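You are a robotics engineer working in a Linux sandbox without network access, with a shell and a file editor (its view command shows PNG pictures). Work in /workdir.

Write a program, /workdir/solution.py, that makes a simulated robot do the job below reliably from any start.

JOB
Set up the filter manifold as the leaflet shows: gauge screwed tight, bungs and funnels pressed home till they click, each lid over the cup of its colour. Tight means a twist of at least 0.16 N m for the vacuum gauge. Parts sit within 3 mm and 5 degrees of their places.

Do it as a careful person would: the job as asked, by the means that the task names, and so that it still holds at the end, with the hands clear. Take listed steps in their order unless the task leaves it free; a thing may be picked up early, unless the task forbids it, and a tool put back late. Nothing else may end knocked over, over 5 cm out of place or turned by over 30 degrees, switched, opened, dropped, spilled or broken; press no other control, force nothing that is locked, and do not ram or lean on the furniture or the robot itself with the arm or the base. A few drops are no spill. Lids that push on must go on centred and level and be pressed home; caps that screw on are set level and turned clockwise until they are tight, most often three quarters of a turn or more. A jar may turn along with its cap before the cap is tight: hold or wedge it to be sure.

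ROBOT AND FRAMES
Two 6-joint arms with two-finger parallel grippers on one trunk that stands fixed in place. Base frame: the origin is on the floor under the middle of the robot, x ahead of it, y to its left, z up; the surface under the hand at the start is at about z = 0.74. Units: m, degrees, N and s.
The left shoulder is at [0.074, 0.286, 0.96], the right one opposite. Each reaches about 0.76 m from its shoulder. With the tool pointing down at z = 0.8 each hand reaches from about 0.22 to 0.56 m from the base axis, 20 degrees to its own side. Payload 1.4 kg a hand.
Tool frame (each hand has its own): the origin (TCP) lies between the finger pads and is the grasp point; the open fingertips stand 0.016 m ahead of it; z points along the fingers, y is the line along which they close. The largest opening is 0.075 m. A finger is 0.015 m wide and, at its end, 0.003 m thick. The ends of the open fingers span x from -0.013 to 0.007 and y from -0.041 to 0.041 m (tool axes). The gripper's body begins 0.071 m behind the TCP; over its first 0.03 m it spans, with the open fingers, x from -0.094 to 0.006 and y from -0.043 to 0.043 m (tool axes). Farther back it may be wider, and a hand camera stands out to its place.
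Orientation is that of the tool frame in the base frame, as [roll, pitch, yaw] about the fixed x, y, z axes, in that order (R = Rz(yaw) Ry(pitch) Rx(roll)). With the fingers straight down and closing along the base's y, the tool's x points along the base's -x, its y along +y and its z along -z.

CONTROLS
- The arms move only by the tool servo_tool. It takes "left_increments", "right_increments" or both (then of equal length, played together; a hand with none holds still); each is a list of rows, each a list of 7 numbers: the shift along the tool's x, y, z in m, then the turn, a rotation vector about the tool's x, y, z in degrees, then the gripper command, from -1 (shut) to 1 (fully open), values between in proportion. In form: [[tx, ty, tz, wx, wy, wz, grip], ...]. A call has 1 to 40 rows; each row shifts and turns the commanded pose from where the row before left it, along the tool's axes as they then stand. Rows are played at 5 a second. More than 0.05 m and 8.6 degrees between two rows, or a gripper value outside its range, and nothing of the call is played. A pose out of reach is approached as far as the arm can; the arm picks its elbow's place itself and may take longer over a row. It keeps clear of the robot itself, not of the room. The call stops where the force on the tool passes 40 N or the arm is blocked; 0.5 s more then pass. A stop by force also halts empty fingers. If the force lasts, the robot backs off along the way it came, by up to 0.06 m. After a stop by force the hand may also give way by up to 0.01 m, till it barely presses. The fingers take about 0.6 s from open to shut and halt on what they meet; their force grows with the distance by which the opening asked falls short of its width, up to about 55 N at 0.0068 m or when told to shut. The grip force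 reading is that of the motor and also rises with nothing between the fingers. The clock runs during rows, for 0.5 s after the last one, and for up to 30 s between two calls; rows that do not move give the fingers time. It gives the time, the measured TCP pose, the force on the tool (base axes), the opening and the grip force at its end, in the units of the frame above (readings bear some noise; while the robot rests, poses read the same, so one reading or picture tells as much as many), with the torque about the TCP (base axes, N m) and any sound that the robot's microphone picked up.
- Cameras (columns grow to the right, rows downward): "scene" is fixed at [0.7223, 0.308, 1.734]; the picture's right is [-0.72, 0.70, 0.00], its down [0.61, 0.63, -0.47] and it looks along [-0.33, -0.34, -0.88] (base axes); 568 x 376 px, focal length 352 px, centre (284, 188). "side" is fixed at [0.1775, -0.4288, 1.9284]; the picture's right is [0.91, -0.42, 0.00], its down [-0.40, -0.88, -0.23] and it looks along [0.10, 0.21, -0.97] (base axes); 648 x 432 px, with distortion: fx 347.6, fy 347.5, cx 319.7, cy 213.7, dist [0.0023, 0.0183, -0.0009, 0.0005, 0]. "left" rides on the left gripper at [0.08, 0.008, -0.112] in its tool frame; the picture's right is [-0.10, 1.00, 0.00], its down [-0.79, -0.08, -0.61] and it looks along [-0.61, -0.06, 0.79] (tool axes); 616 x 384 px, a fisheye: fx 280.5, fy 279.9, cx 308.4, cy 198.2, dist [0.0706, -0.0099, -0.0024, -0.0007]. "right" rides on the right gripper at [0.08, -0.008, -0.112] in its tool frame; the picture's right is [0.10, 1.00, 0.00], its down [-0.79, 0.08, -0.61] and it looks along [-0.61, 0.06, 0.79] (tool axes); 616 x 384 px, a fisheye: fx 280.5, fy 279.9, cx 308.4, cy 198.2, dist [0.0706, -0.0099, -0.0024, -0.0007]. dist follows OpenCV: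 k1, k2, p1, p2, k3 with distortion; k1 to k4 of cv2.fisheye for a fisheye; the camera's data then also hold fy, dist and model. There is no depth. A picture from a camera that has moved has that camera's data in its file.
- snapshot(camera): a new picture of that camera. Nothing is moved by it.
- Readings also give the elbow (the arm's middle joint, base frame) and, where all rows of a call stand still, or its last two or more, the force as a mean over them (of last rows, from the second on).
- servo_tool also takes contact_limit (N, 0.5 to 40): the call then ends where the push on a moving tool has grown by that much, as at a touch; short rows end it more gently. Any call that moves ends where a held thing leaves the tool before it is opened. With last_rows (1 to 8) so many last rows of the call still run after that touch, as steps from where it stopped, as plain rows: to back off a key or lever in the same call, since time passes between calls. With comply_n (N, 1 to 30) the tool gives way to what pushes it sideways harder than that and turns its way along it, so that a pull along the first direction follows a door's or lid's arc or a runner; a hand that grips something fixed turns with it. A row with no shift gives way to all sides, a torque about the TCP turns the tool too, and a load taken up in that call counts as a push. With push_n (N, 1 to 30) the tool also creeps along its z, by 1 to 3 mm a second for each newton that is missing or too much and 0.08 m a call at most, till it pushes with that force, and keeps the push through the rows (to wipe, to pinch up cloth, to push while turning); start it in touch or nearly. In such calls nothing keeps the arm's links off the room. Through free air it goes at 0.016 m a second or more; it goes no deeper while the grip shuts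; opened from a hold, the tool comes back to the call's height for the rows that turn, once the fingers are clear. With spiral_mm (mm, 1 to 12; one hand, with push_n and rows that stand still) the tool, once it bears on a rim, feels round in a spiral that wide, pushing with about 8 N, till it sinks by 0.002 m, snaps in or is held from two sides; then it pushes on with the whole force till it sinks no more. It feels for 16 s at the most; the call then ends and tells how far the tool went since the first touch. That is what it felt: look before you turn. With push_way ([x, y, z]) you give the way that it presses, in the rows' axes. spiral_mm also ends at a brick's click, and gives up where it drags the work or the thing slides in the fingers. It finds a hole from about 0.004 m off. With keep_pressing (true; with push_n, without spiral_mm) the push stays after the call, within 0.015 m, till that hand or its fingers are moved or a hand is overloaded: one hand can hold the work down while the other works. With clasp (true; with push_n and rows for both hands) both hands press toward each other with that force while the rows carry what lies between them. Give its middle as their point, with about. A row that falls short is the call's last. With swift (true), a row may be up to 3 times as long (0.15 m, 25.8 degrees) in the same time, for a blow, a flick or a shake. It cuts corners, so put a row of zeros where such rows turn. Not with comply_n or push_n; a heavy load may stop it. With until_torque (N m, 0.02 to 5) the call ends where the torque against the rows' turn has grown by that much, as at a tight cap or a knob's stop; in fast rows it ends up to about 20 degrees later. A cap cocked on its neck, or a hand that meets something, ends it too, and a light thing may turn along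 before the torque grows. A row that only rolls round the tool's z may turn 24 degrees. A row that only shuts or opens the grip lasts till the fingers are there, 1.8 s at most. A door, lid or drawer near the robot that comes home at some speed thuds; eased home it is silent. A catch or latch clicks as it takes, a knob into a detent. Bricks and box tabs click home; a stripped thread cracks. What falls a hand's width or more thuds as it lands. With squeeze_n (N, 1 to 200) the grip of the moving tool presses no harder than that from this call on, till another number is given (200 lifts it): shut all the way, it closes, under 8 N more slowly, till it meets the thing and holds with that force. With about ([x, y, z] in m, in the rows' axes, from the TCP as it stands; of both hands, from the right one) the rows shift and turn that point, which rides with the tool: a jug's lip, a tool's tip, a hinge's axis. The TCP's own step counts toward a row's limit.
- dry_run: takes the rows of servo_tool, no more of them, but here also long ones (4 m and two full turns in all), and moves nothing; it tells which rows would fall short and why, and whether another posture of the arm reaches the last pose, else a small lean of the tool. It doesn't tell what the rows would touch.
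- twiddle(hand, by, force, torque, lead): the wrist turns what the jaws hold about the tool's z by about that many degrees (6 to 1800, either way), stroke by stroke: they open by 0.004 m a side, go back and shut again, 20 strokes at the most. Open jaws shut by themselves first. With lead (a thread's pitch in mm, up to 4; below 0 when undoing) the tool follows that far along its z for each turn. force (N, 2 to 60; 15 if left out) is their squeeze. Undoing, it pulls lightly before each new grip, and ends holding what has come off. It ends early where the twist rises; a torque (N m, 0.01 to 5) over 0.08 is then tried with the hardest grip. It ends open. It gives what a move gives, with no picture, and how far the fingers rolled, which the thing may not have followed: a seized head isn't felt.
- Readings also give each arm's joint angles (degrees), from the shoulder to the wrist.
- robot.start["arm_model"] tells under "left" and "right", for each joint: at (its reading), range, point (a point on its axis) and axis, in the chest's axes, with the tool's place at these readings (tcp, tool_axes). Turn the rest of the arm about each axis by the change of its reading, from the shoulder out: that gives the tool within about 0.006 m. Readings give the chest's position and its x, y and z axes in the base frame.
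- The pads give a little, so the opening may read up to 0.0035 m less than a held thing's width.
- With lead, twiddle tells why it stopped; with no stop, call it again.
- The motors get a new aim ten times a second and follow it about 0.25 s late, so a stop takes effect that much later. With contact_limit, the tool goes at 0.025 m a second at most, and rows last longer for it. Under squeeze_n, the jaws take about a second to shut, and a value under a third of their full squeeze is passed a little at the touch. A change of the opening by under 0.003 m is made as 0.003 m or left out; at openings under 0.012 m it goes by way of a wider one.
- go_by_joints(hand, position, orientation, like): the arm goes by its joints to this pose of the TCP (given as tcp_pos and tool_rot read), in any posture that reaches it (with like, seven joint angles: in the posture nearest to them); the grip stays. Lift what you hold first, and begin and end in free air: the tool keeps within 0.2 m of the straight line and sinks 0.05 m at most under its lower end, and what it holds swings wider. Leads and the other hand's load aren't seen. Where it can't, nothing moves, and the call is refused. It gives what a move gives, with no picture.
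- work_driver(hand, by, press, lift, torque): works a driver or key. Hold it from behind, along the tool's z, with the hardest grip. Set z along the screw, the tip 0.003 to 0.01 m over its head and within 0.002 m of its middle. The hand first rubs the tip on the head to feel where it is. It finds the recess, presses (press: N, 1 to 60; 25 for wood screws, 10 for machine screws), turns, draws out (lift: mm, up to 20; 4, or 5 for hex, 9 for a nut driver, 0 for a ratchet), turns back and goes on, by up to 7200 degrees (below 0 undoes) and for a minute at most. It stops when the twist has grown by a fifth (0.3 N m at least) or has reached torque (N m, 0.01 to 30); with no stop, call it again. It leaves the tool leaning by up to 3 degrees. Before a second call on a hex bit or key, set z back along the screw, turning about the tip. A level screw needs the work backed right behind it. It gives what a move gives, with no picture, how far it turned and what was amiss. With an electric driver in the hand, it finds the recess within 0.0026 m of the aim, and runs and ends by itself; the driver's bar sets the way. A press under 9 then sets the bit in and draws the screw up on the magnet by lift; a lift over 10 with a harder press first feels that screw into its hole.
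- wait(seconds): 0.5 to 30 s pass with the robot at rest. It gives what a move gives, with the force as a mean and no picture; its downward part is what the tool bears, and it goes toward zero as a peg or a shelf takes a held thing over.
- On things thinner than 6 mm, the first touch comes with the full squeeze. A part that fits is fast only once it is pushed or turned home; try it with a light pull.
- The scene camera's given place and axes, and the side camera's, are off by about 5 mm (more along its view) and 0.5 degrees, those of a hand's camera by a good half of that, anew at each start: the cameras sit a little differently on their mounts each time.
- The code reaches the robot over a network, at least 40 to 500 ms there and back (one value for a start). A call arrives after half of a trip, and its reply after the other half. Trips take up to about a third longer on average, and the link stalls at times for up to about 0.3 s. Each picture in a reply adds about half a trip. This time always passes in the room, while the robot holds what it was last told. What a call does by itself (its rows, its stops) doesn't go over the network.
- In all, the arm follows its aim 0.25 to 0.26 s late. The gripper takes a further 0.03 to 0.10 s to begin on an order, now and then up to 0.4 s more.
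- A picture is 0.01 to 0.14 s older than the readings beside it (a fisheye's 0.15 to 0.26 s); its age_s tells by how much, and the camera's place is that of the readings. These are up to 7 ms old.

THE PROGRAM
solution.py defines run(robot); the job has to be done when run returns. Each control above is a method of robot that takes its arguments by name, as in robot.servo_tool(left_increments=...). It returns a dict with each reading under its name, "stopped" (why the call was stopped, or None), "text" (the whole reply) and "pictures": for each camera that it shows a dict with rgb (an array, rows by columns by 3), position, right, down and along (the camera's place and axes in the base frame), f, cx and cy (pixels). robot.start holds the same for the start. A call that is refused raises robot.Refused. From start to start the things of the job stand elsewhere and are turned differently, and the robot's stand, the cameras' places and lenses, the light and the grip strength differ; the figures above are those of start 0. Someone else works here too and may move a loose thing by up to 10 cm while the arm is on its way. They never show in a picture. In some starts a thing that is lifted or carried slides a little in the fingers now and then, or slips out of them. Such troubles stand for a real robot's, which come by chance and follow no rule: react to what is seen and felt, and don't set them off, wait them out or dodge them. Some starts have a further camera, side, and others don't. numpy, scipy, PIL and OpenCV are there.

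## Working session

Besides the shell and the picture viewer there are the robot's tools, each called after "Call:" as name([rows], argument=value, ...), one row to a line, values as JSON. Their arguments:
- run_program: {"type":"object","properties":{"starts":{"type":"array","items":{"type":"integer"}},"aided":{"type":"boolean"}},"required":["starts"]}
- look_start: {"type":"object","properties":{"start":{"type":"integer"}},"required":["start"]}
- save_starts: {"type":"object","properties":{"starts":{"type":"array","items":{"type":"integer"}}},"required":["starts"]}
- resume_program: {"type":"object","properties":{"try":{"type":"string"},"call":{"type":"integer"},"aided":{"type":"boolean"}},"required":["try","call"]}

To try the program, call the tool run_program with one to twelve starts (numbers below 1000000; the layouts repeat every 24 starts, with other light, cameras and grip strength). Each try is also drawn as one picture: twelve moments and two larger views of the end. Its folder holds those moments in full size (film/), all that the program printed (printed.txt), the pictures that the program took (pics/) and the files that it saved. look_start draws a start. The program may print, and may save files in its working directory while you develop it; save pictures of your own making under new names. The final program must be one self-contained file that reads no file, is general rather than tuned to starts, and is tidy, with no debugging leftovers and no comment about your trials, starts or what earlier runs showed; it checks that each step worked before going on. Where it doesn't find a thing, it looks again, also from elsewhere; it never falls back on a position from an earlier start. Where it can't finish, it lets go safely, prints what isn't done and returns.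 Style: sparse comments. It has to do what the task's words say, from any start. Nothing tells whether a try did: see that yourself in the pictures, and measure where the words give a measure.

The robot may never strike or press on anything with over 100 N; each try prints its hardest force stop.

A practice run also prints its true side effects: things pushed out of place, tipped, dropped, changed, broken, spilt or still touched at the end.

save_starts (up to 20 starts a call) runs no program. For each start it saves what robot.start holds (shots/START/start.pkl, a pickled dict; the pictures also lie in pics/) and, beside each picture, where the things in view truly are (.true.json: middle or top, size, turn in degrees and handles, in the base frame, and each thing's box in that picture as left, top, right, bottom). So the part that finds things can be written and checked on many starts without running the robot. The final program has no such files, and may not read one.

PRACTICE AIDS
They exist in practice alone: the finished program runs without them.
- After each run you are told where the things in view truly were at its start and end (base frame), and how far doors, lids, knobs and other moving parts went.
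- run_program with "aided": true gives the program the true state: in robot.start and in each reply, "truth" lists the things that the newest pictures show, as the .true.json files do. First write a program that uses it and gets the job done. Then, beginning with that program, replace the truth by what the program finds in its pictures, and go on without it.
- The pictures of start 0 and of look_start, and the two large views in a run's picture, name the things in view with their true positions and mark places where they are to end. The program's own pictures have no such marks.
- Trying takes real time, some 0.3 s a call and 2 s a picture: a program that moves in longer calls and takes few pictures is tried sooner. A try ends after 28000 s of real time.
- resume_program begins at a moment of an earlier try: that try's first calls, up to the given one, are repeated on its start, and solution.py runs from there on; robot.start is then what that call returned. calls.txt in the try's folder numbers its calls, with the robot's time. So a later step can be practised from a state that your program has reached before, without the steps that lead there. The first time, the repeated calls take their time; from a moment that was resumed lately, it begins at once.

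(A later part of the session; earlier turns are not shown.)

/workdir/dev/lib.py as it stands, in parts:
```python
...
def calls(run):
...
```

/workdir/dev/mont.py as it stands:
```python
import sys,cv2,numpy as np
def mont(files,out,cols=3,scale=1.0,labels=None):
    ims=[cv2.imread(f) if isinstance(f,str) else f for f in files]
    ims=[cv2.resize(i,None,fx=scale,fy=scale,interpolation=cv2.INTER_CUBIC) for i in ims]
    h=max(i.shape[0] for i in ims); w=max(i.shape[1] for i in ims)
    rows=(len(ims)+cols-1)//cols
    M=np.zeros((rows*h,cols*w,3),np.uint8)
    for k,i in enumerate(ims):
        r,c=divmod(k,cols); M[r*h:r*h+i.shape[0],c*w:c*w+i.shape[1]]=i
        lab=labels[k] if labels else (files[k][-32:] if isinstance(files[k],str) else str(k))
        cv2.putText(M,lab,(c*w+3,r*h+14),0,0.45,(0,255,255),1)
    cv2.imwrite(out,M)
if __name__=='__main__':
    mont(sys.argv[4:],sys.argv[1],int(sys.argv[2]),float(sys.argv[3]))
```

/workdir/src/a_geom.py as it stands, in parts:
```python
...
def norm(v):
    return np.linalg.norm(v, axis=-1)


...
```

```bash
cd /workdir && cat src/f_detect.py && cat build.sh dev/hook.py dev/rec.py dev/resume.py
```

```text
# ---------------------------------------------------------------- finding things

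CELL = 0.004
BENCH = np.stack(np.meshgrid(np.arange(0.1, 0.9, CELL), np.arange(-1.0, 0.5, CELL), [TABLE]), -1)[:, :, 0]
IN_REACH = np.minimum(*(norm(flat(BENCH - shoulder(hand))) for hand in SIDE)) < 0.8
KIT = {("gauge", None): 1, ("bung", None): 3, ("support", None): 3, ("disc", None): 3, ("funnel", None): 3,
       **{("lid", colour): 1 for colour in COLOURS}}
# The paint that gives each kind away, with that paint's height and radius.
LOOKS = {"gauge": ("dial", 0.032, 0.024), "bung": ("brown", 0.02, 0.018), "support": ("cream", 0.04, 0.024),
         "disc": ("speckled", 0.009, 0.018), "funnel": ("amber", 0.035, 0.028), "lid": (None, 0.012, 0.026),
         "rack": ("slate", 0.025, 0.06)}
# The tilts at which each kind can rest, and how readily each is believed.
RESTS = {"gauge": {0: 1, 180: 0.9, 51: 0.9, 90: 0.8}, "bung": {0: 1, 180: 0.95, 71: 0.9, 90: 0.9},
         "support": {0: 1, 58: 0.9, 180: 0.8, 90: 0.7}, "disc": {0: 1, 90: 0.65},
         "funnel": {90: 1, 0: 1, 180: 0.9}, "lid": {0: 1, 138: 0.9, 180: 0.85}}
# In the leaflet's order: the height of each part's foot when it is home, when it has surely entered,
# and when it first meets its seat (mm).
SEATS = {"gauge": (58, 63.5, 70), "bung": (64, 73, 80), "support": (68, 83, 92), "disc": (119, 127, 124),
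         "funnel": (116.5, 120.5, 124), "lid": (184, 187.7, 191.5)}
PLACES = [(kind, index) for kind in SEATS for index in range(1 if kind == "gauge" else 3)]


def without(bodies, *left_out):
    return [body for body in bodies if body not in left_out]


def around(bodies, point, reach):
    return [body for body in bodies if norm(body.middle - point) < body.shape.size + reach]


def visible(view, points, covers):
    seen = view.shows(points)
    for cover in covers:
        seen[seen] = ~cover.hides(points[seen], view.p, -0.0004)
    return seen


def best_views(views, body, others, count):
    """The nearest views that show most of a body."""
    worth = np.array([visible(view, body.corners[::5], others).mean() ** 2 / norm(view.p - body.middle)
                      for view in views])
    return [views[i] for i in np.argsort(-worth)[:count] if worth[i] > 0.4 * worth.max()]


def paint_map(views, paint, height, radius):
    """For each cell of the bench, how much of this paint the views show round it at that height."""
    points = BENCH + height * Z
    total, weight = np.zeros((2, *BENCH.shape[:2]), np.float32)
    for view in views:
        steepness = (view.p[2] - points[..., 2]) / norm(points - view.p) - 0.3
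        window = np.ix_(*(np.nonzero(np.any(steepness > 0, axis))[0] for axis in (1, 0)))
        share = view.shows(points[window]) * np.maximum(steepness[window], 0) ** 3
        total[window] += share * view.painted(paint, points[window])
        weight[window] += share
    inner, outer = (cv2.GaussianBlur(total / (weight + 0.001), (0, 0), k * radius / CELL) for k in (0.65, 1.6))
    return (inner - 1.2 * outer) * IN_REACH * weight / (weight + 0.02)


def peaks(values, count):
    tops = np.argwhere((values == cv2.dilate(values, np.ones((9, 9), np.uint8))) & (values > 0.03))
    return [BENCH[i, j] for i, j in sorted(tops, key=lambda top: -values[tuple(top)])[:count]]


def resting(kind, spot, tilt=0, yaw=0, colour=None):
    """A body on the table with its middle over the spot."""
    shape, R = SHAPES[kind], turn(2, yaw) @ turn(1, tilt)
    return Body(kind, flat(spot - R @ shape.middle) + (TABLE - np.min(shape.corners @ R[2])) * Z, R, colour)


def leaning(body):
    return [body] + [body.tilted(axis, 13) for axis in turn(2, np.arange(0, 360, 60))[..., 0]]


def paint_share(views, body, others):
    shares = []
    for paint, points in body.shape.paints.items():
        points = body.p + points @ body.R.T
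        hits = [hit for view in views
                for hit in view.painted(paint or body.colour, points[visible(view, points, [body, *others])])]
        if len(hits) > 3:
            shares.append(np.mean(hits))
    return np.sqrt(np.mean(shares) * np.min(shares)) if shares else 0.0


def rate(views, body, others):
    """How sure it is that the body is there, from 0 to 1."""
    edges = slide(views, [body], others, np.zeros((1, 3)))
    shown = max((len(o.points) / o.possible for o in outlines(views, [body], others)), default=0)
    return edges * min(1.0, 0.1 + 1.2 * paint_share(views, body, others)) * min(1.0, shown / 0.8)


def likeliest(views, guesses, others, reach, spread=ON_TABLE):
    """The guess that, once fitted, agrees best with the views."""
    for body in guesses:
        body.quality = slide(views[:2], [body], others, grid(reach, max(0.002, reach / 13)))
        body.quality *= 0.1 + paint_share(views[:2], body, others)
    guesses = sorted(guesses, key=lambda body: -body.quality)[:3]
    for body in guesses:
        fit(views, [body], others, spread)
        body.quality = rate(views, body, others)
    return max(guesses, key=lambda body: body.quality)


def identify(views, kind, spot, colour, others, tilts, spread):
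    """The likeliest pose of a part near the spot, among these tilts."""
    others = around(others, spot, 0.2)
    views, best = best_views(views, resting(kind, spot), others, 3), None
    for tilt in tilts:
        belief = RESTS[kind][tilt]
        guesses = [resting(kind, spot, tilt, yaw, colour) for yaw in range(0, 360, 15 if tilt % 180 else 360)]
        body = likeliest(views, guesses, others, 0.012 + 0.45 * SHAPES[kind].size, spread)
        body.quality *= belief
        if best is None or body.quality > best.quality:
            best = body
        if best.quality > 0.55:
            break
    return best


def clashes(body, others):
    return any(norm(body.middle - other.middle) < 0.027 or other.distance(body.middle) < 0.004
               or other.distance(body.corners).min() < -0.009 for other in others)


def detect(views, kind, colour, others, count, tilts, spread=ON_TABLE):
    paint, height, radius = LOOKS[kind]
    spots = [spot for spot in peaks(paint_map(views, paint or colour, height, radius), 40)
             if all(body.distance(spot + height * Z) > 0 and norm(flat(body.middle - spot)) > 0.02 for body in others)]
    return [identify(views, kind, spot, colour, others, tilts, spread) for spot in spots[:count]]


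def find_manifold(views):
    red, green, blue = (peaks(paint_map(views, colour, 0.058, 0.018), 8) for colour in COLOURS)
    guesses = [Body("manifold", spot - CUPS[1] / 1000 * unit(way), turn(2, heading(way) + slack))
               for spot in green for way in [b - spot for b in blue] + [spot - r for r in red]
               if abs(norm(way) - 0.09) < 0.025 for slack in (-6, -3, 0, 3, 6)]
    guesses = [likeliest(best_views(views, body, (), 4), [body], (), 0.016) for body in guesses]
    return max((body for body in guesses if body.quality > 0.7 * LIKELY), key=lambda body: body.quality, default=None)


def find_rack(views, others):
    spots = [spot for spot in peaks(paint_map(views, *LOOKS["rack"]), 12)
             if all(other.distance(spot) > 0.04 for other in others)][:5]
    racks = [likeliest(best_views(views, resting("rack", spot), others, 4),
                       [resting("rack", spot, 0, yaw) for yaw in range(0, 180, 6)], others, 0.03) for spot in spots]
    return sorted((rack for rack in racks if rack.quality > 0.7 * LIKELY), key=lambda rack: -rack.quality)[:1]


def find_obstacles(landmarks):
    """The leaflet as a wedge, and a post under each other high landmark."""
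    marks = landmarks[(landmarks[:, 2] > TABLE + 0.062) & (norm(flat(landmarks)) < 1.2)]
    trios = marks[np.random.default_rng(0).integers(len(marks), size=(200, 3))]
    normals = unit(np.cross(trios[:, 1] - trios[:, 0], trios[:, 2] - trios[:, 0]))
    level = (np.abs(np.einsum("kni,ki->kn", marks - trios[:, :1], normals)) < 0.008) & (norm(normals) > 0.5)[:, None]
    sheet = marks[level[level.sum(1).argmax()]]
    middle = sheet.mean(0)
    normal = np.linalg.svd(sheet - middle)[2][2]
    along = unit(np.cross(normal, Z))
    up = np.cross(along, normal) / np.cross(along, normal)[2]
    spans = np.sort((sheet - middle) @ along)
    spans = max(np.split(spans, np.nonzero(np.diff(spans) > 0.12)[0] + 1), key=len)
    face = np.array([middle + s * along + (z - middle[2]) * up
                     for s in (spans.min() - 0.025, spans.max() + 0.025) for z in (TABLE, sheet[:, 2].max() + 0.02)])
    wedge = Shape(blocks=[1000 * np.vstack([face, flat(face + 0.2 * up) + TABLE * Z])])
    leaflet = Body("leaflet", np.zeros(3), np.eye(3), shape=wedge)
    posts = marks[(leaflet.distance(marks) > 0.12) & (marks[:, 2] > TABLE + 0.095)]
    return [leaflet] + [Body("post", top, np.eye(3), shape=POST) for top in posts]


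POST = Shape(tubes=[(0, 0, 35, -300, 20)])


class Bench:
    """What is known of the things on the bench."""

    def __init__(self, views, landmarks, manifold):
        self.fixed = find_obstacles(landmarks)
        self.manifold, self.astray = manifold, False
        self.loose, self.doubted, self.seated, self.done = [], [], [], []
        self.fixed += find_rack(views, self.bodies)
        self.find_missing(views)
        self.area = ConvexHull([body.middle[:2] for body in self.loose] + list(self.manifold.corners[:, :2]))

    @property
    def assembly(self):
        return [self.manifold] + [self.slot(*place) for place in self.seated]

    @property
    def bodies(self):
        return self.fixed + self.assembly + self.loose

    def slot(self, kind, index):
        """A part of this kind at its place."""
        spot = np.array([PORT if kind == "gauge" else CUPS[index], 0, SEATS[kind][0]]) / 1000
        colour = COLOURS[index] if kind == "lid" else None
        return Body(kind, self.manifold.p + self.manifold.R @ spot, self.manifold.R, colour)

    def open_places(self, kind):
        return [place for place in PLACES if place[0] == kind and place not in self.seated]

    def missing(self):
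        known = [(body.kind, body.colour) for body in self.bodies]
        return {name: count - known.count(name) for name, count in KIT.items() if known.count(name) < count}

    def find_missing(self, views, faintest=LIKELY):
        """Adds what the views show of the missing parts: first in their usual poses, then in any."""
        for usual, least in ((True, CERTAIN), (False, faintest)):
            found = []
            for (kind, colour), count in self.missing().items():
                tilts = list(RESTS[kind])[:1 if usual else None]
                found += detect(views, kind, colour, self.bodies, count + (7 if kind == "gauge" else 3), tilts)
            for body in sorted(found, key=lambda body: -body.quality):
                if body.quality > least and (body.kind, body.colour) in self.missing():
                    taken = self.bodies + [other for other in self.doubted if other.kind == body.kind]
                    self.loose += [] if clashes(body, taken) else [body]

    def forget(self, part):
        """Counts a part as missing; if it was never certain, the next search passes over its spot."""
        self.loose.remove(part)
        self.doubted += [part] if 0 < part.quality < CERTAIN else []

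    def refit(self, view, part):
        """A loose part as the view shows it."""
        others = [TRUNK, *around(without(self.bodies, part), part.middle, 0.2)]
        tilt = 0 if part.corners[:, 2].min() < TABLE + 0.015 else 3
        return locate(view, [part], others, 0.015, [5, 5, 3, tilt, tilt, 10])

    def shown(self, view, part):
        """The share of a part's outline that the view should show."""
        outline = Outline(view, [part], [TRUNK, *without(self.bodies, part)])
        return len(outline.points) / outline.possible

    def review(self, view):
        """Forgets the loose parts that the view should show but doesn't, and returns them."""
        gone = [part for part in around(self.loose, view.p, 0.3)
                if self.shown(view, part) > 0.9 and self.refit(view, part).quality < AGREEING]
        self.loose = without(self.loose, *gone)
        return gone

    def find_again(self, views):
        """Looks for what has gone missing, on the table and at the places that are due next."""
        manifold = self.astray and find_manifold(views)
        if manifold:
            self.manifold, self.astray = manifold, False
        self.find_missing(views)
        due = self.open_places(next(kind for kind, index in PLACES if (kind, index) not in self.done))
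        for place in [] if self.astray else due:
            slot, others = self.slot(*place), self.neighbours(place)
            if (slot.kind, slot.colour) in self.missing() and norm(views[-1].p - slot.middle) < 0.35:
                part = locate(views[-1], leaning(slot), others, 0.02, [5, 5, 5, 4, 4, 0])
                if part.quality > CERTAIN and rate(views[-1:], part, others) > LIKELY:
                    self.seated.append(place)

    def sight(self, view, place, covers):
        """A part at its place, as the view shows the manifold and what sits on it."""
        slot, manifold = self.slot(*place), self.manifold.at(self.manifold.p)
        parts = {other: self.slot(*other) for other in without(self.seated, place) if other[0] != "disc"}
        covers = covers + self.loose + [self.slot(*other) for other in without(self.seated, *parts)]
        whole = [manifold, *parts.values()]
        quality = fit([view], whole, covers, [3, 3, 2, 0.15, 0.15, 0.7], pivot=slot.p,
                      shifts=across(view, slot.p, 0.016, DEPTHS))
        self.astray = quality < AGREEING
        if self.astray:
            raise Trouble("the manifold is not where it was")
        slot.move(manifold.p - self.manifold.p, manifold.R @ self.manifold.R.T, self.manifold.p)
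        if quality > 0.6 and len(Outline(view, [manifold], covers + whole[1:]).points) > 100:
            self.manifold = manifold.at(flat(manifold.p) + TABLE * Z, turn(2, heading(manifold.R[:, 0])))
        # Supports sit in their bungs with some play.
        stack = [parts[other] for other in parts if other[1] == place[1] and other[0] in ("support", "funnel")]
        if stack:
            seat = (slot.p - stack[0].p) @ stack[0].R
            if fit([view], stack, covers + without(whole, *stack), [1, 1, 0.3, 0.7, 0.7, 0], pivot=slot.p) > AGREEING:
                slot.p = stack[0].p + stack[0].R @ seat
        slot.quality = quality
        return slot

    def neighbours(self, place):
        return self.fixed + self.loose + [self.manifold] + [self.slot(*other) for other in without(self.seated, place)]

    def clear_of(self, place):
        """All bodies except a part that sits askew at this place."""
        return without(self.bodies, *around(self.loose, self.slot(*place).middle, 0))

    def inspect(self, view, place):
        """What the view shows at a place: the part or None, how it ought to sit, and whether it does."""
        slot, others = self.sight(view, place, []), self.neighbours(place)
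        if slot.kind == "disc":
            share = paint_share([view], slot, others)
            return slot if share > 0.3 else None, slot, share > 0.88
        part = locate(view, [slot], others, 0.012, [3, 3, 3, 3, 3, 0])
        if part.quality < 0.6:
            part = locate(view, leaning(slot), others, 0.015, [5, 5, 5, 4, 4, 0])
        if part.quality < CERTAIN:
            return None, slot, False
        off = part.middle - slot.middle
        aside = norm(np.cross(off, unit(slot.middle - view.p)))
        return part, slot, aside < 0.0035 and norm(off) < 0.011 and angle(part.axis, slot.axis) < 8

    def reopen(self, place, part):
        """Counts a place as empty again, and a part that sits askew there as loose."""
        self.seated.remove(place)
        self.loose += [part] if part else []
        raise Trouble(f"a {place[0]} " + ("sits askew" if part else "is not at its place"))
cd /workdir; cat src/*.py dev/rec.py dev/hook.py $1 > solution.py; python dev/names.py solution.py


# dev hooks
import traceback, os
cv2.setNumThreads(1)
RB=None; JOB=None
def mm(x): return ' '.join('%.1f'%(1e3*k) for k in np.ravel(x))
def L(*a): log('%d %.0f'%(RB.n,RB.last['time']),*a)
def tr(kind,p):
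    T=[t for t in RB.truth or [] if kind in t['name'] and (kind=='lid' or 'lid' not in t['name'])]
    t=min(T,key=lambda t:norm(t['centre']-p),default=None)
    return t if t and (kind=='manifold' or norm(t['centre']-p)<.04) else None
def rel(b):
    """true minus believed place of b, relative to the manifold, in the frame along/across the view"""
    t,m,M=tr(b.kind,b.middle),tr('manifold',b.p),JOB.bench.manifold
    if not(t and m): return ''
    e=M.R@(turn(2,m['yaw']).T@np.subtract(t['centre'],m['centre'])-(b.middle-M.middle)@M.R); p,R=JOB.arm.pose
    return 'ERR '+mm(e@turn(2,heading(b.p-p-R@JOB.arm.mount[0])))+' tilt %s'%t['tilt']
def show(view,bodies,tag):
    im=cv2.resize(view.rgb[...,::-1],None,fx=2,fy=2,interpolation=cv2.INTER_CUBIC)
    for b in bodies:
        for u in Outline(view,[b],without(bodies,b)).pixels: cv2.circle(im,tuple(((u*2+.5)*16).round().astype(int).tolist()),14,(255,0,255),-1,cv2.LINE_AA,4)
    cv2.imwrite('fit_%03d_%s.jpg'%(RB.n,tag),im[20:660,300:940][::-1,::-1])
def wrap(cls,name,before=None,after=None):
    f=getattr(cls,name)
    def g(*a,**k):
        s=before(*a,**k) if before else None
        r=f(*a,**k)
        if after: after(r,s,*a,**k)
        return r
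    setattr(cls,name,g)
def state(a): p,R=a.pose; return 'p %s F %s M %s gap %.1f %s'%(mm(p),a.reply[a.hand+'_ft_force'],a.reply[a.hand+'_moment'],a.gap*1e3,a.reply.get('heard') or '')
def desc(b): return '%s %s at %s tilt %.0f'%(b.colour or '',b.kind,mm(b.middle),angle(b.axis,Z))
def hd(s,c): a,w,p,R=s.hold(c); q=a.ik(p,R)[0]; return 'pitch %.0f roll %.0f cost %.1f'%(angle(R[:,2],-Z),q[5],s.costs.flat[c])
def a_choose(c,s,j,costs):
    if getattr(j,'pend',None): a,b,place=j.pend; j.pend=None; b_carry(j,a,b,place,c)
wrap(Job,'choose',None,a_choose)
def b_carry(j,a,b,place,c): L('CARRY',a.hold(c)[0].hand,desc(a.body),hd(a,c),'->',place or desc(b.body),hd(b,c),'grip',GRIPS[a.body.kind][c%a.costs.shape[1]//60],'cpu %.0f'%_time.process_time())
wrap(Job,'carry',lambda j,a,b,place=None:setattr(j,'pend',(a,b,place)))
wrap(Job,'drag',lambda j,b,*a:(L('DRAG',desc(b),mm(a[-1])),setattr(RB,'task',(RB.n,b.kind,b.middle,None))))
wrap(Job,'withdraw',lambda j:j.arm.held is None and L('  withdraw',state(j.arm)))
wrap(Trouble,'__init__',lambda s,m:L('TROUBLE',m,state(JOB.arm)))
wrap(Job,'survey',None,lambda r,s,j:(L('SURVEY',r.missing(),'q %.2f'%r.manifold.quality,[b.kind for b in r.fixed]),pickle.dump(([(a.errors,a.mount,a.white) for a in j.arms]),open('cal.pkl','wb'))))
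wrap(Job,'search',lambda j:(L('SEARCH',j.bench.missing()),list(j.bench.loose))[1],lambda r,s,j:L(' found',*[desc(b) for b in without(j.bench.loose,*s)],j.bench.missing()))
wrap(Bench,'refit',None,lambda r,s,B,w,b:((sys._getframe(2).f_code.co_name=='find' or r.quality<.4) and L('  refit',b.kind,mm(r.middle-b.middle),'q %.2f'%r.quality),r.quality<.4 and show(w,[r],'refit')))
def rel2(b,sl,pl):
    t,m,M=tr(b.kind,b.middle),tr('manifold',b.p),JOB.bench.manifold
    if m: RB.tm=m
    m=RB.__dict__.get('tm')
    if not(t and m): return ''
    e=M.R@(turn(2,m['yaw']).T@np.subtract(t['centre'],m['centre'])-(JOB.bench.slot(*pl).middle-M.middle)@M.R)-(b.middle-sl.middle); p,R=JOB.arm.pose
    return 'ERR '+mm(e@turn(2,heading(b.p-p-R@JOB.arm.mount[0])))+' tilt %s'%t['tilt']
def a_sight(r,s,B,w,pl,cov):
    RB.slot=r
    if cov: L('  sight',mm(r.p-s),'q %.2f'%r.quality,rel2(cov[0],r,pl)); show(w,[b.at(b.p+r.p-B.slot(*pl).p) for b in B.assembly]+cov,'sight')
wrap(Bench,'sight',lambda B,w,pl,c:B.slot(*pl).p,a_sight)
wrap(Arm,'check_load',lambda a,w:a.load,lambda r,s,a,w:norm(r.p-s.p)>1e-6 and L('  SLID',mm((r.middle-s.middle)@a.pose[1]),'turn %.1f'%angle(r.axis,s.axis)))
wrap(Arm,'press',None,lambda r,s,a,f,t:L('  press',f,state(a),'above '+mm(a.load.p[2]-RB.slot.p[2]) if a.held and 'slot' in RB.__dict__ else ''))
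wrap(Arm,'settle',lambda *a:RB.n,lambda r,s,a,p,R,w=.0008:norm((a.pose[0]-p)*[1,1,.6])>w and L('  settle',RB.n-s,'left',mm(a.pose[0]-p)))
wrap(Job,'grasp',None,lambda r,s,j,*a:L('  shut',state(j.arm)))
def a_servo(r,s,a,rows,**k):
    if 'until_torque' in k: L('  stroke',r,'q6 %.0f'%a.joints[5],state(a))
    if 'reach' in a.reply['text']: L('  REACH',[l for l in a.reply['text'].splitlines() if 'reach' in l][0][-110:],a.read_joints().round())
    if a.reply.get('heard') and 'push_n' not in k: L('  HEARD',a.reply['heard'])
wrap(Arm,'servo',None,a_servo)
def a_inspect(r,s,B,w,pl):
    b,sl,ok=r; b=b or sl.at(sl.p); L(' INSPECT' if sys._getframe(2).f_code.co_name=='secure' else '  inspect',pl,ok,mm((b.middle-sl.middle)@turn(2,heading(b.p-w.p))),'tilt %.1f q %.2f'%(angle(b.axis,Z),b.quality),'true',rel2(sl,sl,pl)); show(w,[b],'inspect')
wrap(Bench,'inspect',None,a_inspect)
import sys
LOOKS_F=open('looks.pkl','wb')
def a_look(w,s,a):
    B=JOB.bench; d=lambda b:b and (b.kind,b.p.copy(),b.R.copy(),b.colour)
    pickle.dump(dict(n=RB.n,by=sys._getframe(2).f_code.co_name,hand=a.hand,pose=a.pose,gap=a.gap,held=d(a.held),manifold=d(B.manifold),loose=[d(b) for b in B.loose],seated=list(B.seated),done=list(B.done),task=getattr(RB,'__dict__').get('task')),LOOKS_F); LOOKS_F.flush()
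wrap(Arm,'look',None,a_look)
wrap(Job,'carry',lambda j,a,b,place=None:setattr(RB,'task',(RB.n,a.body.kind,a.body.middle,place)))
wrap(Job,'secure',lambda j,place:setattr(RB,'task',(RB.n,place[0],None,place)))
wrap(Job,'survey',None,lambda r,s,j:pickle.dump(([(b.kind,b.p,b.R,b.shape.__dict__) for b in r.fixed],r.area),open('fixed.pkl','wb')))
RUN=run
def run(robot):
    global RB
    RB=Rec(robot); wrap(Job,'__init__',lambda j,r:globals().update(JOB=j))
    try: RUN(RB); L('DONE cpu %.0f'%_time.process_time(),JOB.undone())
    except Exception: L('FAILED',traceback.format_exc()); print('failed')


import pickle, time as _time
LOG=open('log.txt','w'); v=np.array
np.set_printoptions(precision=4,suppress=True,linewidth=200)
def log(*a): print(*a,file=LOG,flush=True)
class Rec:
    def __init__(s,robot): s.r=robot;s.Refused=robot.Refused;s.start=s.last=robot.start;s.n=0;s.f=open('calls.pkl','wb');s.truth=robot.start.get('truth');s.put('start',{},robot.start)
    def put(s,n,k,r):
        r=dict(r); r['pictures']={c:{a:b for a,b in p.items() if a!='rgb'} for c,p in (r.get('pictures') or {}).items()}
        pickle.dump((n,k,r),s.f); s.f.flush()
    def __getattr__(s,n):
        def f(**k):
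            s.n+=1
            r=getattr(s.r,n)(**k)
            if 'time' in r: s.last=r
            if n=='snapshot': s.truth=r.get('truth')
            s.put(n,k,r)
            return r
        return f

def resumed(robot,name,n):
    global RB,JOB
    RB=Rec(robot); d='/workdir/runs/%s/'%name; j=JOB=Job(RB)
    for a,k in zip(j.arms,pickle.load(open(d+'cal.pkl','rb'))): a.errors,a.mount,a.white=k
    f=open(d+'looks.pkl','rb')
    while True:
        try: l=pickle.load(f)
        except EOFError: break
        if l['n']<=n: K=l
    B=j.bench=Bench.__new__(Bench); F,B.area=pickle.load(open(d+'fixed.pkl','rb')); B.fixed=[]
    for kind,p,R,sh in F: S=Shape.__new__(Shape); S.__dict__=sh; B.fixed.append(Body(kind,p,R,shape=S))
    B.manifold=Body(*K['manifold']); B.loose=[Body(*b) for b in K['loose']]; B.seated,B.done=list(K['seated']),list(K['done']); B.doubted=[]; B.astray=False
    j.arm=[a for a in j.arms if a.hand==K['hand']][0]; j.arm.held=K['held'] and Body(*K['held'])
    for x in ('cal.pkl','fixed.pkl'): open(x,'wb').write(open(d+x,'rb').read())
    return j
```

```bash
cd /workdir && cat dev/ev.sh dev/lg.sh dev/see.py dev/replay.py dev/simplan.py; ls runs | tail -20; df -h /workdir | tail -1
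```

```text
for r in "$@"; do echo "== $r reach:$(grep -c REACH /workdir/runs/$r/log.txt) slid:$(grep -c SLID /workdir/runs/$r/log.txt)"; grep -h "TROUBLE\|DRAG\|found\|HEARD\|DONE\|FAILED\|Error" /workdir/runs/$r/log.txt | sed 's/ p [-0-9. ]* F \[.*//; s/stopped in row//; s/; the commanded.*//' | cut -c1-110 | head -${N:-12}; done
awk -v a=$2 -v b=$3 '$1>=a && $1<=b' /workdir/runs/$1/log.txt | sed 's/ M \[[^]]*\]//' | cut -c1-${W:-170}
from lib import *
ims=[];labs=[]
for spec in sys.argv[3:]:
    run,ns=spec.split(':'); C=calls(run)
    for n in map(int,ns.split(',')):
        while C[n][0]!='snapshot': n+=1
        ims.append(pic(C[n])['rgb'][::-1,::-1,::-1].copy()); labs.append(str(n))
mont(ims,'../view/a.png',int(sys.argv[1]),float(sys.argv[2]),labs)
from lib import *
cv2.setNumThreads(1)
def mm(x): return ' '.join('%5.1f'%(1e3*k) for k in np.ravel(x))
class Replay:
    def __init__(s,run):
        s.run=run; s.C=calls(run); d=f'/workdir/runs/{run}/'; s.looks=[]; f=open(d+'looks.pkl','rb')
        while True:
            try: s.looks.append(pickle.load(f))
            except EOFError: break
        it=iter([c for c in s.C if c[0]=='snapshot'])
        rb=type('R',(),dict(start=s.C[0][2],snapshot=lambda s,camera:{'pictures':{camera:pic(next(it))}}))()
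        s.arms={h:Arm(rb,h) for h in SIDE}
        for a,k in zip(s.arms.values(),pickle.load(open(d+'cal.pkl','rb'))): a.errors,a.mount,a.white=k
        F,s.area=pickle.load(open(d+'fixed.pkl','rb')); s.fixed=[]
        for kind,p,R,sh in F: S=Shape.__new__(Shape); S.__dict__=sh; s.fixed.append(Body(kind,p,R,shape=S))
        s.home=s.looks[0]['manifold'] if s.looks else None
    def at(s,L,home=True):
        if isinstance(L,int): L=[l for l in s.looks if l['n']==L][0]
        a=s.arms[L['hand']]; a.reply=next(c[2] for c in s.C[L['n']::-1] if c[0]!='snapshot'); a.held=L['held'] and Body(*L['held'])
        w=a.view_of(pic(s.C[L['n']])); w.cover(Body('hand',*a.pose,shape=gripper(a.gap)))
        B=Bench.__new__(Bench); B.fixed,B.area=s.fixed,s.area; B.manifold=Body(*(s.home if home else L['manifold'])); B.loose=[Body(*b) for b in L['loose']]; B.seated,B.done=list(L['seated']),list(L['done']); B.doubted=[]; B.astray=False
        s.truth=s.C[L['n']][2].get('truth') or []
        s.tm=next((t for c in s.C[L['n']::-1] for t in c[2].get('truth') or [] if 'manifold' in t['name']),None)
        return a,w,B
    def tr(s,kind,p):
        t=min((t for t in s.truth if kind_of(t)==kind),key=lambda t:norm(t['centre']-p),default=None)
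        return t if t and norm(t['centre']-p)<.05 else None
    def true_slot(s,B,place):
        M=B.manifold; return s.tm['centre']+turn(2,s.tm['yaw'])@((B.slot(*place).middle-M.middle)@M.R)
exec(open('/workdir/dev/lib.py').read())
def fake(s):
    B=pickle.load(open(f'/workdir/dev/cal/bench{s}.pkl','rb'))
    K=pickle.load(open(f'/workdir/dev/cal/{s}.pkl','rb'))[0]; arms=[]
    for h in SIDE:
        a=Arm.__new__(Arm); a.hand=h; a.errors,a.mount,a.white=K[h]; a.held=None; arms.append(a)
    return arms,B
class Sim(Job):
    def __init__(j,s): j.arms,j.B=fake(s); j.arm=j.arms[1]; j.setbacks=0; j.dice=np.random.default_rng(0); j.out=[]; j.bench=None
    def survey(j): return j.B
    def search(j): pass
    def let_go(j): j.out.append('TROUBLE')
    def secure(j,place): j.bench.done.append(place)
    def drag(j,part,arm,p,R,shift):
        j.out.append('DRAG:%s:%.0f'%(part.kind[:3],1e3*norm(shift))); j.bench.loose.remove(part); j.bench.loose.append(resting(part.kind,part.p+shift*.85,58*(part.kind=='support'),heading(shift)))
    def carry(j,a,b,place=None):
        k=j.choose(a.costs+b.costs); j.arm=a.hold(k)[0]; pa,pb=angle(a.hold(k)[3][:,2],-Z),angle(b.hold(k)[3][:,2],-Z)
        if not place or (a.costs+b.costs).flat[k]>1.5: j.out.append('%s:%s%.0f>%.0f%s=%.1f'%(a.body.kind[:3],j.arm.hand[0],pa,pb,'' if place else '_%.0f'%angle(b.body.axis,Z),(a.costs+b.costs).flat[k]))
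        j.bench.loose.remove(a.body); (j.bench.seated.append(place) if place else j.bench.loose.append(b.body))
if __name__=='__main__':
  for s in map(int,sys.argv[1:]):
    j=Sim(s); t=time.time(); low=[(b.kind,round(float(angle(b.axis,Z))),(b.middle[:2]*1e3).round()) for b in j.B.loose if b.quality<.36]
    try: j.work()
    except Trouble as e: j.out.append(str(e))
    print(s,'%.0fs'%(time.time()-t),*j.out,*low,flush=True)
022_start22
022_start8
023_start8
024_start8
025_start1
025_start12
025_start2
025_start22
025_start4
025_start5
025_start6
025_start7
026_start12
026_start18
026_start19
026_start2
026_start21
026_start22
026_start5
026_start9
/dev/vda        252G  4.7G   77G   6% /
```

```bash
cd /workdir/dev && export OMP_NUM_THREADS=1 OPENBLAS_NUM_THREADS=1; sh lg.sh 026_start12 310 340; sh lg.sh 026_start18 325 352; python see.py 3 0.8 026_start12:321,324 026_start18:331,334,337
```

```text
310 533   press 3.5 p 533.6 -188.6 879.1 F [-4.4, -0.8, -1.7] gap 53.0  above 21.4
311 535   press 3.5 p 533.7 -188.0 872.4 F [8.6, 0.6, 0.3] gap 53.0  above 14.7
312 536   press 3.5 p 533.9 -188.3 866.0 F [6.8, 2.1, -0.1] gap 53.0  above 8.3
313 538   press 3.5 p 533.5 -188.3 859.6 F [7.1, 2.0, -0.3] gap 53.0  above 1.9
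314 539   press 3.5 p 533.6 -188.1 857.2 F [7.0, 0.8, 4.9] gap 53.0  above -0.5
315 541   press 3.5 p 533.5 -187.8 857.0 F [0.1, -0.3, 3.0] gap 53.0  above -0.7
318 544  INSPECT ('support', 2) True -0.7 0.0 -0.9 tilt 2.2 q 0.66 true ERR -0.3 0.4 0.5 tilt 0
318 544 DRAG  support at 785.4 -478.7 768.0 tilt 0 -77.7 19.1 -0.0
320 553   refit support 1.9 0.7 -0.8 q 0.88
322 556   refit support -0.8 -0.3 -0.3 q 0.78
329 564   settle 7 left -3.6 1.5 -8.1
330 566   press 3 p 772.2 -475.5 797.9 F [-8.6, 2.6, 2.0] gap 0.0  
331 568   press 3 p 771.9 -475.4 786.5 F [-5.8, 2.0, 1.6] gap 0.0  
332 569   press 3 p 772.5 -475.6 776.4 F [-5.8, 1.2, 3.0] gap 0.0  
334 576 TROUBLE stopped in row 4 (right hand): the force on the tool passed its limit at 40 N (the readings are from after the stop); the commanded pose is now the measur
334 576   withdraw p 709.5 -467.1 764.8 F [2.7, 0.5, -0.6] gap 0.0 
336 578 TROUBLE stopped in row 2 (right hand): the force on the tool passed its limit at 40 N (the readings are from after the stop); the commanded pose is now the measur
336 578 SEARCH {('support', None): 1}
326 542 TROUBLE the fingers missed a disc p 625.7 -601.2 759.8 F [1.5, -0.9, 0.1] gap 54.4 
326 542   withdraw p 625.7 -601.2 759.8 F [1.5, -0.9, 0.1] gap 54.4 
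328 545 DRAG  support at 726.7 -617.7 768.0 tilt 0 -35.1 35.7 -0.0
330 552   refit support 3.3 1.9 0.8 q 0.86
330 552   refit disc 12.2 8.2 1.4 q 0.09
330 552 TROUBLE something nearby has moved p 716.2 -612.4 879.6 F [-6.1, 2.6, 0.8] gap 0.0 
330 552   withdraw p 716.2 -612.4 879.6 F [-6.1, 2.6, 0.8] gap 0.0 
332 556 DRAG  support at 730.1 -615.8 768.0 tilt 0 -49.8 4.6 -0.0
334 562   refit support 1.6 -1.8 7.0 q 0.84
339 567   refit support -2.8 -0.4 -0.4 q 0.81
346 575   settle 7 left -0.4 0.0 -2.6
347 576   press 3 p 716.4 -612.9 798.4 F [3.9, -0.9, 0.9] gap 0.0  
348 578   press 3 p 717.9 -612.9 790.1 F [5.5, -1.5, -1.3] gap 0.0  
349 579   press 3 p 716.5 -612.7 778.6 F [-7.8, 3.2, 1.2] gap 0.0  
351 585 SEARCH {('support', None): 1, ('disc', None): 1}
```

View /workdir/view/a.png

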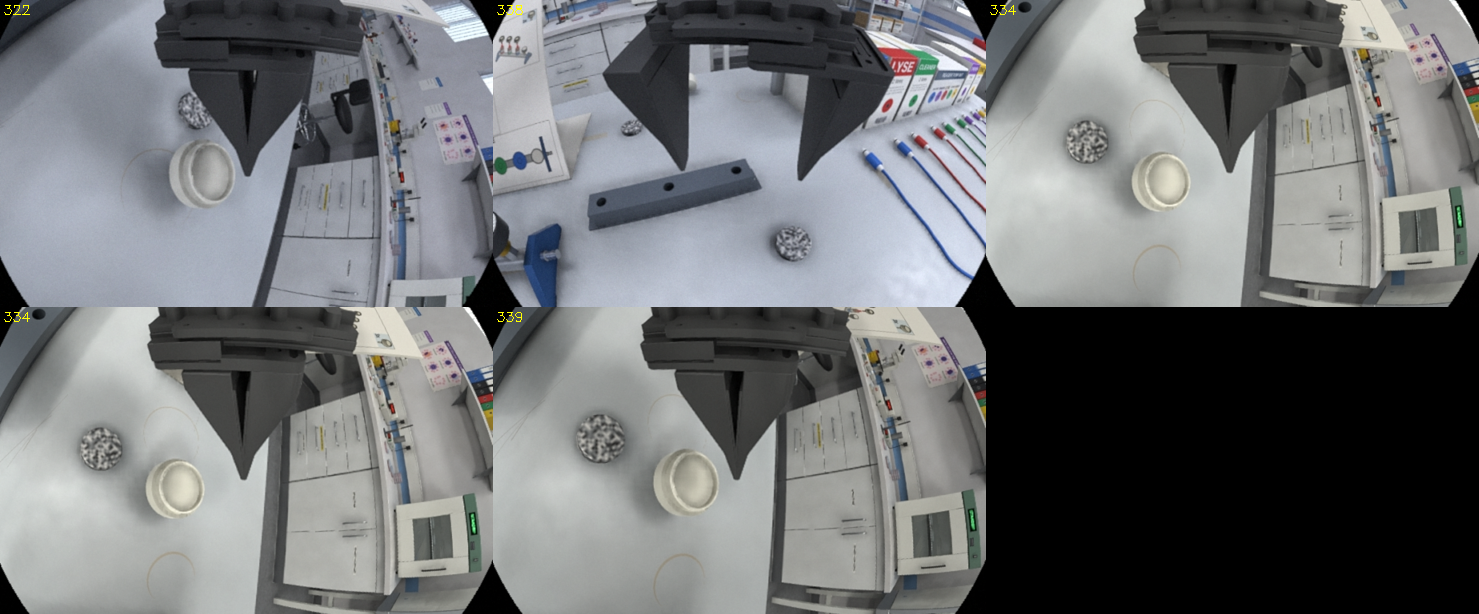

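```bash
cd /workdir/dev && export OMP_NUM_THREADS=1 OPENBLAS_NUM_THREADS=1; cat moves.py; cat > t1.py <<'E'
from lib import *
for run,a,b,c in (('026_start12',319,338,(.79,-.48)),('026_start18',333,353,(.73,-.61))):
    C=calls(run)
    for n in range(a,b+1):
        nm,k,r=C[n]
        T=[t for t in r.get('truth') or [] if 'support' in t['name'] and norm(np.array(t['centre'][:2])-c)<.13]
        print(n,nm,r.get('right_tcp_pos'),r.get('right_joint angles'),[(t['centre'],t.get('tilt'),t.get('yaw')) for t in T])
E
python t1.py
```

```text
exec(open('/workdir/dev/lib.py').read())
run,a,b=sys.argv[1],int(sys.argv[2]),int(sys.argv[3]); C=calls(run); last=None
for n,c in enumerate(C):
    if c[0]=='servo_tool' and a<=n<=b:
        h='left' if 'left_increments' in c[1] else 'right'; p=np.array(last[h+'_tcp_pos']); R=R0=Rotation.from_euler('xyz',last[h+'_tool_rot'],degrees=True).as_matrix(); p0=p.copy()
        for r in c[1][h+'_increments']: p=p+R@r[:3]; R=R@spin(np.radians(r[3:6]))
        p1=np.array(c[2][h+'_tcp_pos']); R1=Rotation.from_euler('xyz',c[2][h+'_tool_rot'],degrees=True).as_matrix(); q0=ik(h,p0,R0)[0]
        print(n,'ask',((p-p0)*1e3).round(1),(ik(h,p,R)[0]-q0).round(1),'got',((p1-p0)*1e3).round(1),(ik(h,p1,R1)[0]-q0).round(1),c[2][h+'_ft_force'],c[2][h+'_finger_gap'])
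    if 'time' in c[2]: last=c[2]
319 servo_tool [0.7779, -0.4819, 0.8905] [-13.2, 78.3, 0.0, 24.5, 21.5, 80.2, -107.2] [([0.792, -0.478, 0.768], 0, 92.0)]
320 snapshot None None [([0.792, -0.478, 0.768], 0, 92.0)]
321 servo_tool [0.7805, -0.4817, 0.8397] [-13.2, 84.4, 0.0, 23.2, 17.3, 79.8, -107.3] [([0.792, -0.478, 0.768], 0, 92.0)]
322 snapshot None None [([0.792, -0.478, 0.768], 0, 92.0)]
323 servo_tool [0.7773, -0.4799, 0.8114] [-13.1, 86.1, 0.0, 25.2, 14.7, 80.0, -107.3] [([0.792, -0.478, 0.768], 0, 92.0)]
324 servo_tool [0.776, -0.481, 0.8103] [-13.2, 85.3, 0.0, 27.1, 13.7, 80.0, -107.3] [([0.792, -0.478, 0.768], 0, 92.0)]
325 servo_tool [0.7776, -0.4828, 0.8166] [-13.4, 85.0, 0.0, 26.9, 13.3, 79.8, -107.8] [([0.792, -0.478, 0.768], 0, 92.0)]
326 servo_tool [0.7801, -0.4808, 0.819] [-13.2, 85.6, 0.0, 25.7, 13.5, 79.9, -107.7] [([0.792, -0.478, 0.768], 0, 92.0)]
327 servo_tool [0.7755, -0.481, 0.8086] [-13.2, 85.1, 0.0, 27.9, 13.0, 79.9, -107.5] [([0.792, -0.479, 0.768], 5, 91.0)]
328 servo_tool [0.7792, -0.482, 0.8201] [-13.2, 85.5, 0.0, 25.2, 14.3, 79.9, -107.5] [([0.794, -0.481, 0.768], 1, 92.0)]
329 servo_tool [0.7741, -0.48, 0.8055] [-13.2, 84.7, 0.0, 29.2, 12.5, 79.9, -107.5] [([0.796, -0.484, 0.768], 14, 91.0)]
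330 servo_tool [0.7764, -0.4806, 0.8017] [-13.2, 86.1, 0.0, 27.9, 11.5, 79.9, -107.5] [([0.81, -0.528, 0.759], 58, 28.0)]
331 servo_tool [0.7762, -0.4806, 0.7903] [-13.2, 88.0, 0.0, 26.4, 11.3, 79.9, -107.5] [([0.858, -0.524, 0.759], 58, -80.0)]
332 servo_tool [0.7768, -0.4808, 0.7802] [-13.2, 90.0, 0.0, 24.8, 10.5, 79.9, -107.5] [([0.861, -0.518, 0.759], 58, -88.0)]
333 servo_tool [0.7152, -0.4664, 0.7597] [-13.1, 72.5, 0.0, 74.9, -29.1, 80.4, -106.1] [([0.861, -0.518, 0.759], 58, -88.0)]
334 servo_tool [0.7134, -0.4717, 0.7683] [-12.9, 71.2, 0.0, 75.7, -28.7, 83.1, -106.8] [([0.861, -0.518, 0.759], 58, -88.0)]
335 servo_tool [0.7124, -0.4712, 0.7664] [-12.9, 71.2, 0.0, 75.7, -28.2, 83.0, -106.8] [([0.861, -0.518, 0.759], 58, -88.0)]
336 servo_tool [0.7113, -0.4729, 0.7754] [-12.9, 70.4, 0.0, 77.7, -31.8, 83.4, -106.6] [([0.861, -0.518, 0.759], 58, -88.0)]
337 servo_tool [0.5157, -0.5224, 0.8853] [-26.4, 69.4, 0.0, 16.6, 83.7, 89.0, 0.4] [([0.861, -0.518, 0.759], 58, -88.0)]
338 snapshot None None [([0.861, -0.518, 0.759], 58, -88.0)]
333 servo_tool [0.7216, -0.6126, 0.8939] [-22.8, 75.5, 0.0, 28.2, 21.9, 86.5, -103.8] [([0.732, -0.614, 0.768], 0, -27.0)]
334 snapshot None None [([0.732, -0.614, 0.768], 0, -27.0)]
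335 servo_tool [0.7232, -0.6139, 0.8564] [-22.6, 82.2, 0.0, 21.9, 23.0, 87.3, -103.4] [([0.732, -0.614, 0.768], 0, -27.0)]
336 servo_tool [0.7196, -0.6163, 0.8473] [-22.9, 81.1, 0.0, 25.7, 20.9, 87.2, -103.6] [([0.732, -0.614, 0.768], 0, -27.0)]
337 servo_tool [0.7225, -0.6165, 0.8578] [-22.9, 80.6, 0.0, 25.3, 20.7, 86.8, -103.5] [([0.732, -0.614, 0.768], 0, -27.0)]
338 servo_tool [0.7229, -0.6157, 0.8545] [-22.8, 81.7, 0.0, 23.6, 21.6, 86.8, -103.4] [([0.732, -0.614, 0.768], 0, -27.0)]
339 snapshot None None [([0.732, -0.614, 0.768], 0, -27.0)]
340 servo_tool [0.7159, -0.6157, 0.8133] [-23.1, 82.2, 0.0, 30.8, 15.2, 86.8, -103.6] [([0.731, -0.614, 0.768], 12, -26.0)]
341 servo_tool [0.7211, -0.6179, 0.8274] [-23.1, 82.1, 0.0, 29.2, 15.1, 86.8, -103.6] [([0.737, -0.637, 0.759], 58, -9.0)]
342 servo_tool [0.7166, -0.614, 0.8129] [-22.9, 81.8, 0.0, 31.8, 14.4, 87.0, -103.7] [([0.737, -0.637, 0.759], 58, -9.0)]
343 servo_tool [0.7217, -0.6178, 0.8276] [-23.0, 82.0, 0.0, 29.8, 14.3, 86.9, -103.6] [([0.737, -0.637, 0.759], 58, -9.0)]
344 servo_tool [0.7197, -0.6176, 0.8221] [-23.1, 82.5, 0.0, 29.3, 15.2, 86.9, -103.6] [([0.737, -0.637, 0.759], 58, -9.0)]
345 servo_tool [0.7174, -0.6163, 0.816] [-23.1, 82.4, 0.0, 30.1, 15.2, 86.9, -103.6] [([0.737, -0.637, 0.759], 58, -9.0)]
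346 servo_tool [0.7186, -0.6167, 0.8178] [-23.0, 82.4, 0.0, 30.1, 14.7, 86.9, -103.6] [([0.737, -0.637, 0.759], 58, -9.0)]
347 servo_tool [0.718, -0.6173, 0.8084] [-23.1, 83.1, 0.0, 30.9, 13.2, 86.9, -103.7] [([0.737, -0.637, 0.759], 58, -9.0)]
348 servo_tool [0.7195, -0.6175, 0.8001] [-23.1, 85.0, 0.0, 29.1, 12.6, 86.9, -103.7] [([0.737, -0.637, 0.759], 58, -9.0)]
349 servo_tool [0.7181, -0.6174, 0.7886] [-23.1, 86.2, 0.0, 29.3, 11.5, 86.9, -103.7] [([0.738, -0.637, 0.758], 58, -8.0)]
350 servo_tool [0.6784, -0.6151, 0.7604] [-24.6, 75.4, 0.0, 62.4, -14.1, 85.4, -105.0] [([0.713, -0.626, 0.773], 117, 100.0)]
351 servo_tool [0.6725, -0.613, 0.812] [-24.6, 66.5, 0.0, 64.4, -3.8, 85.5, -104.9] [([0.738, -0.659, 0.759], 58, -25.0)]
352 servo_tool [0.5251, -0.5041, 0.8872] [-23.9, 64.2, 0.0, 26.5, 77.9, 89.6, 1.0] [([0.738, -0.659, 0.759], 58, -25.0)]
353 snapshot None None [([0.738, -0.659, 0.759], 58, -25.0)]
```

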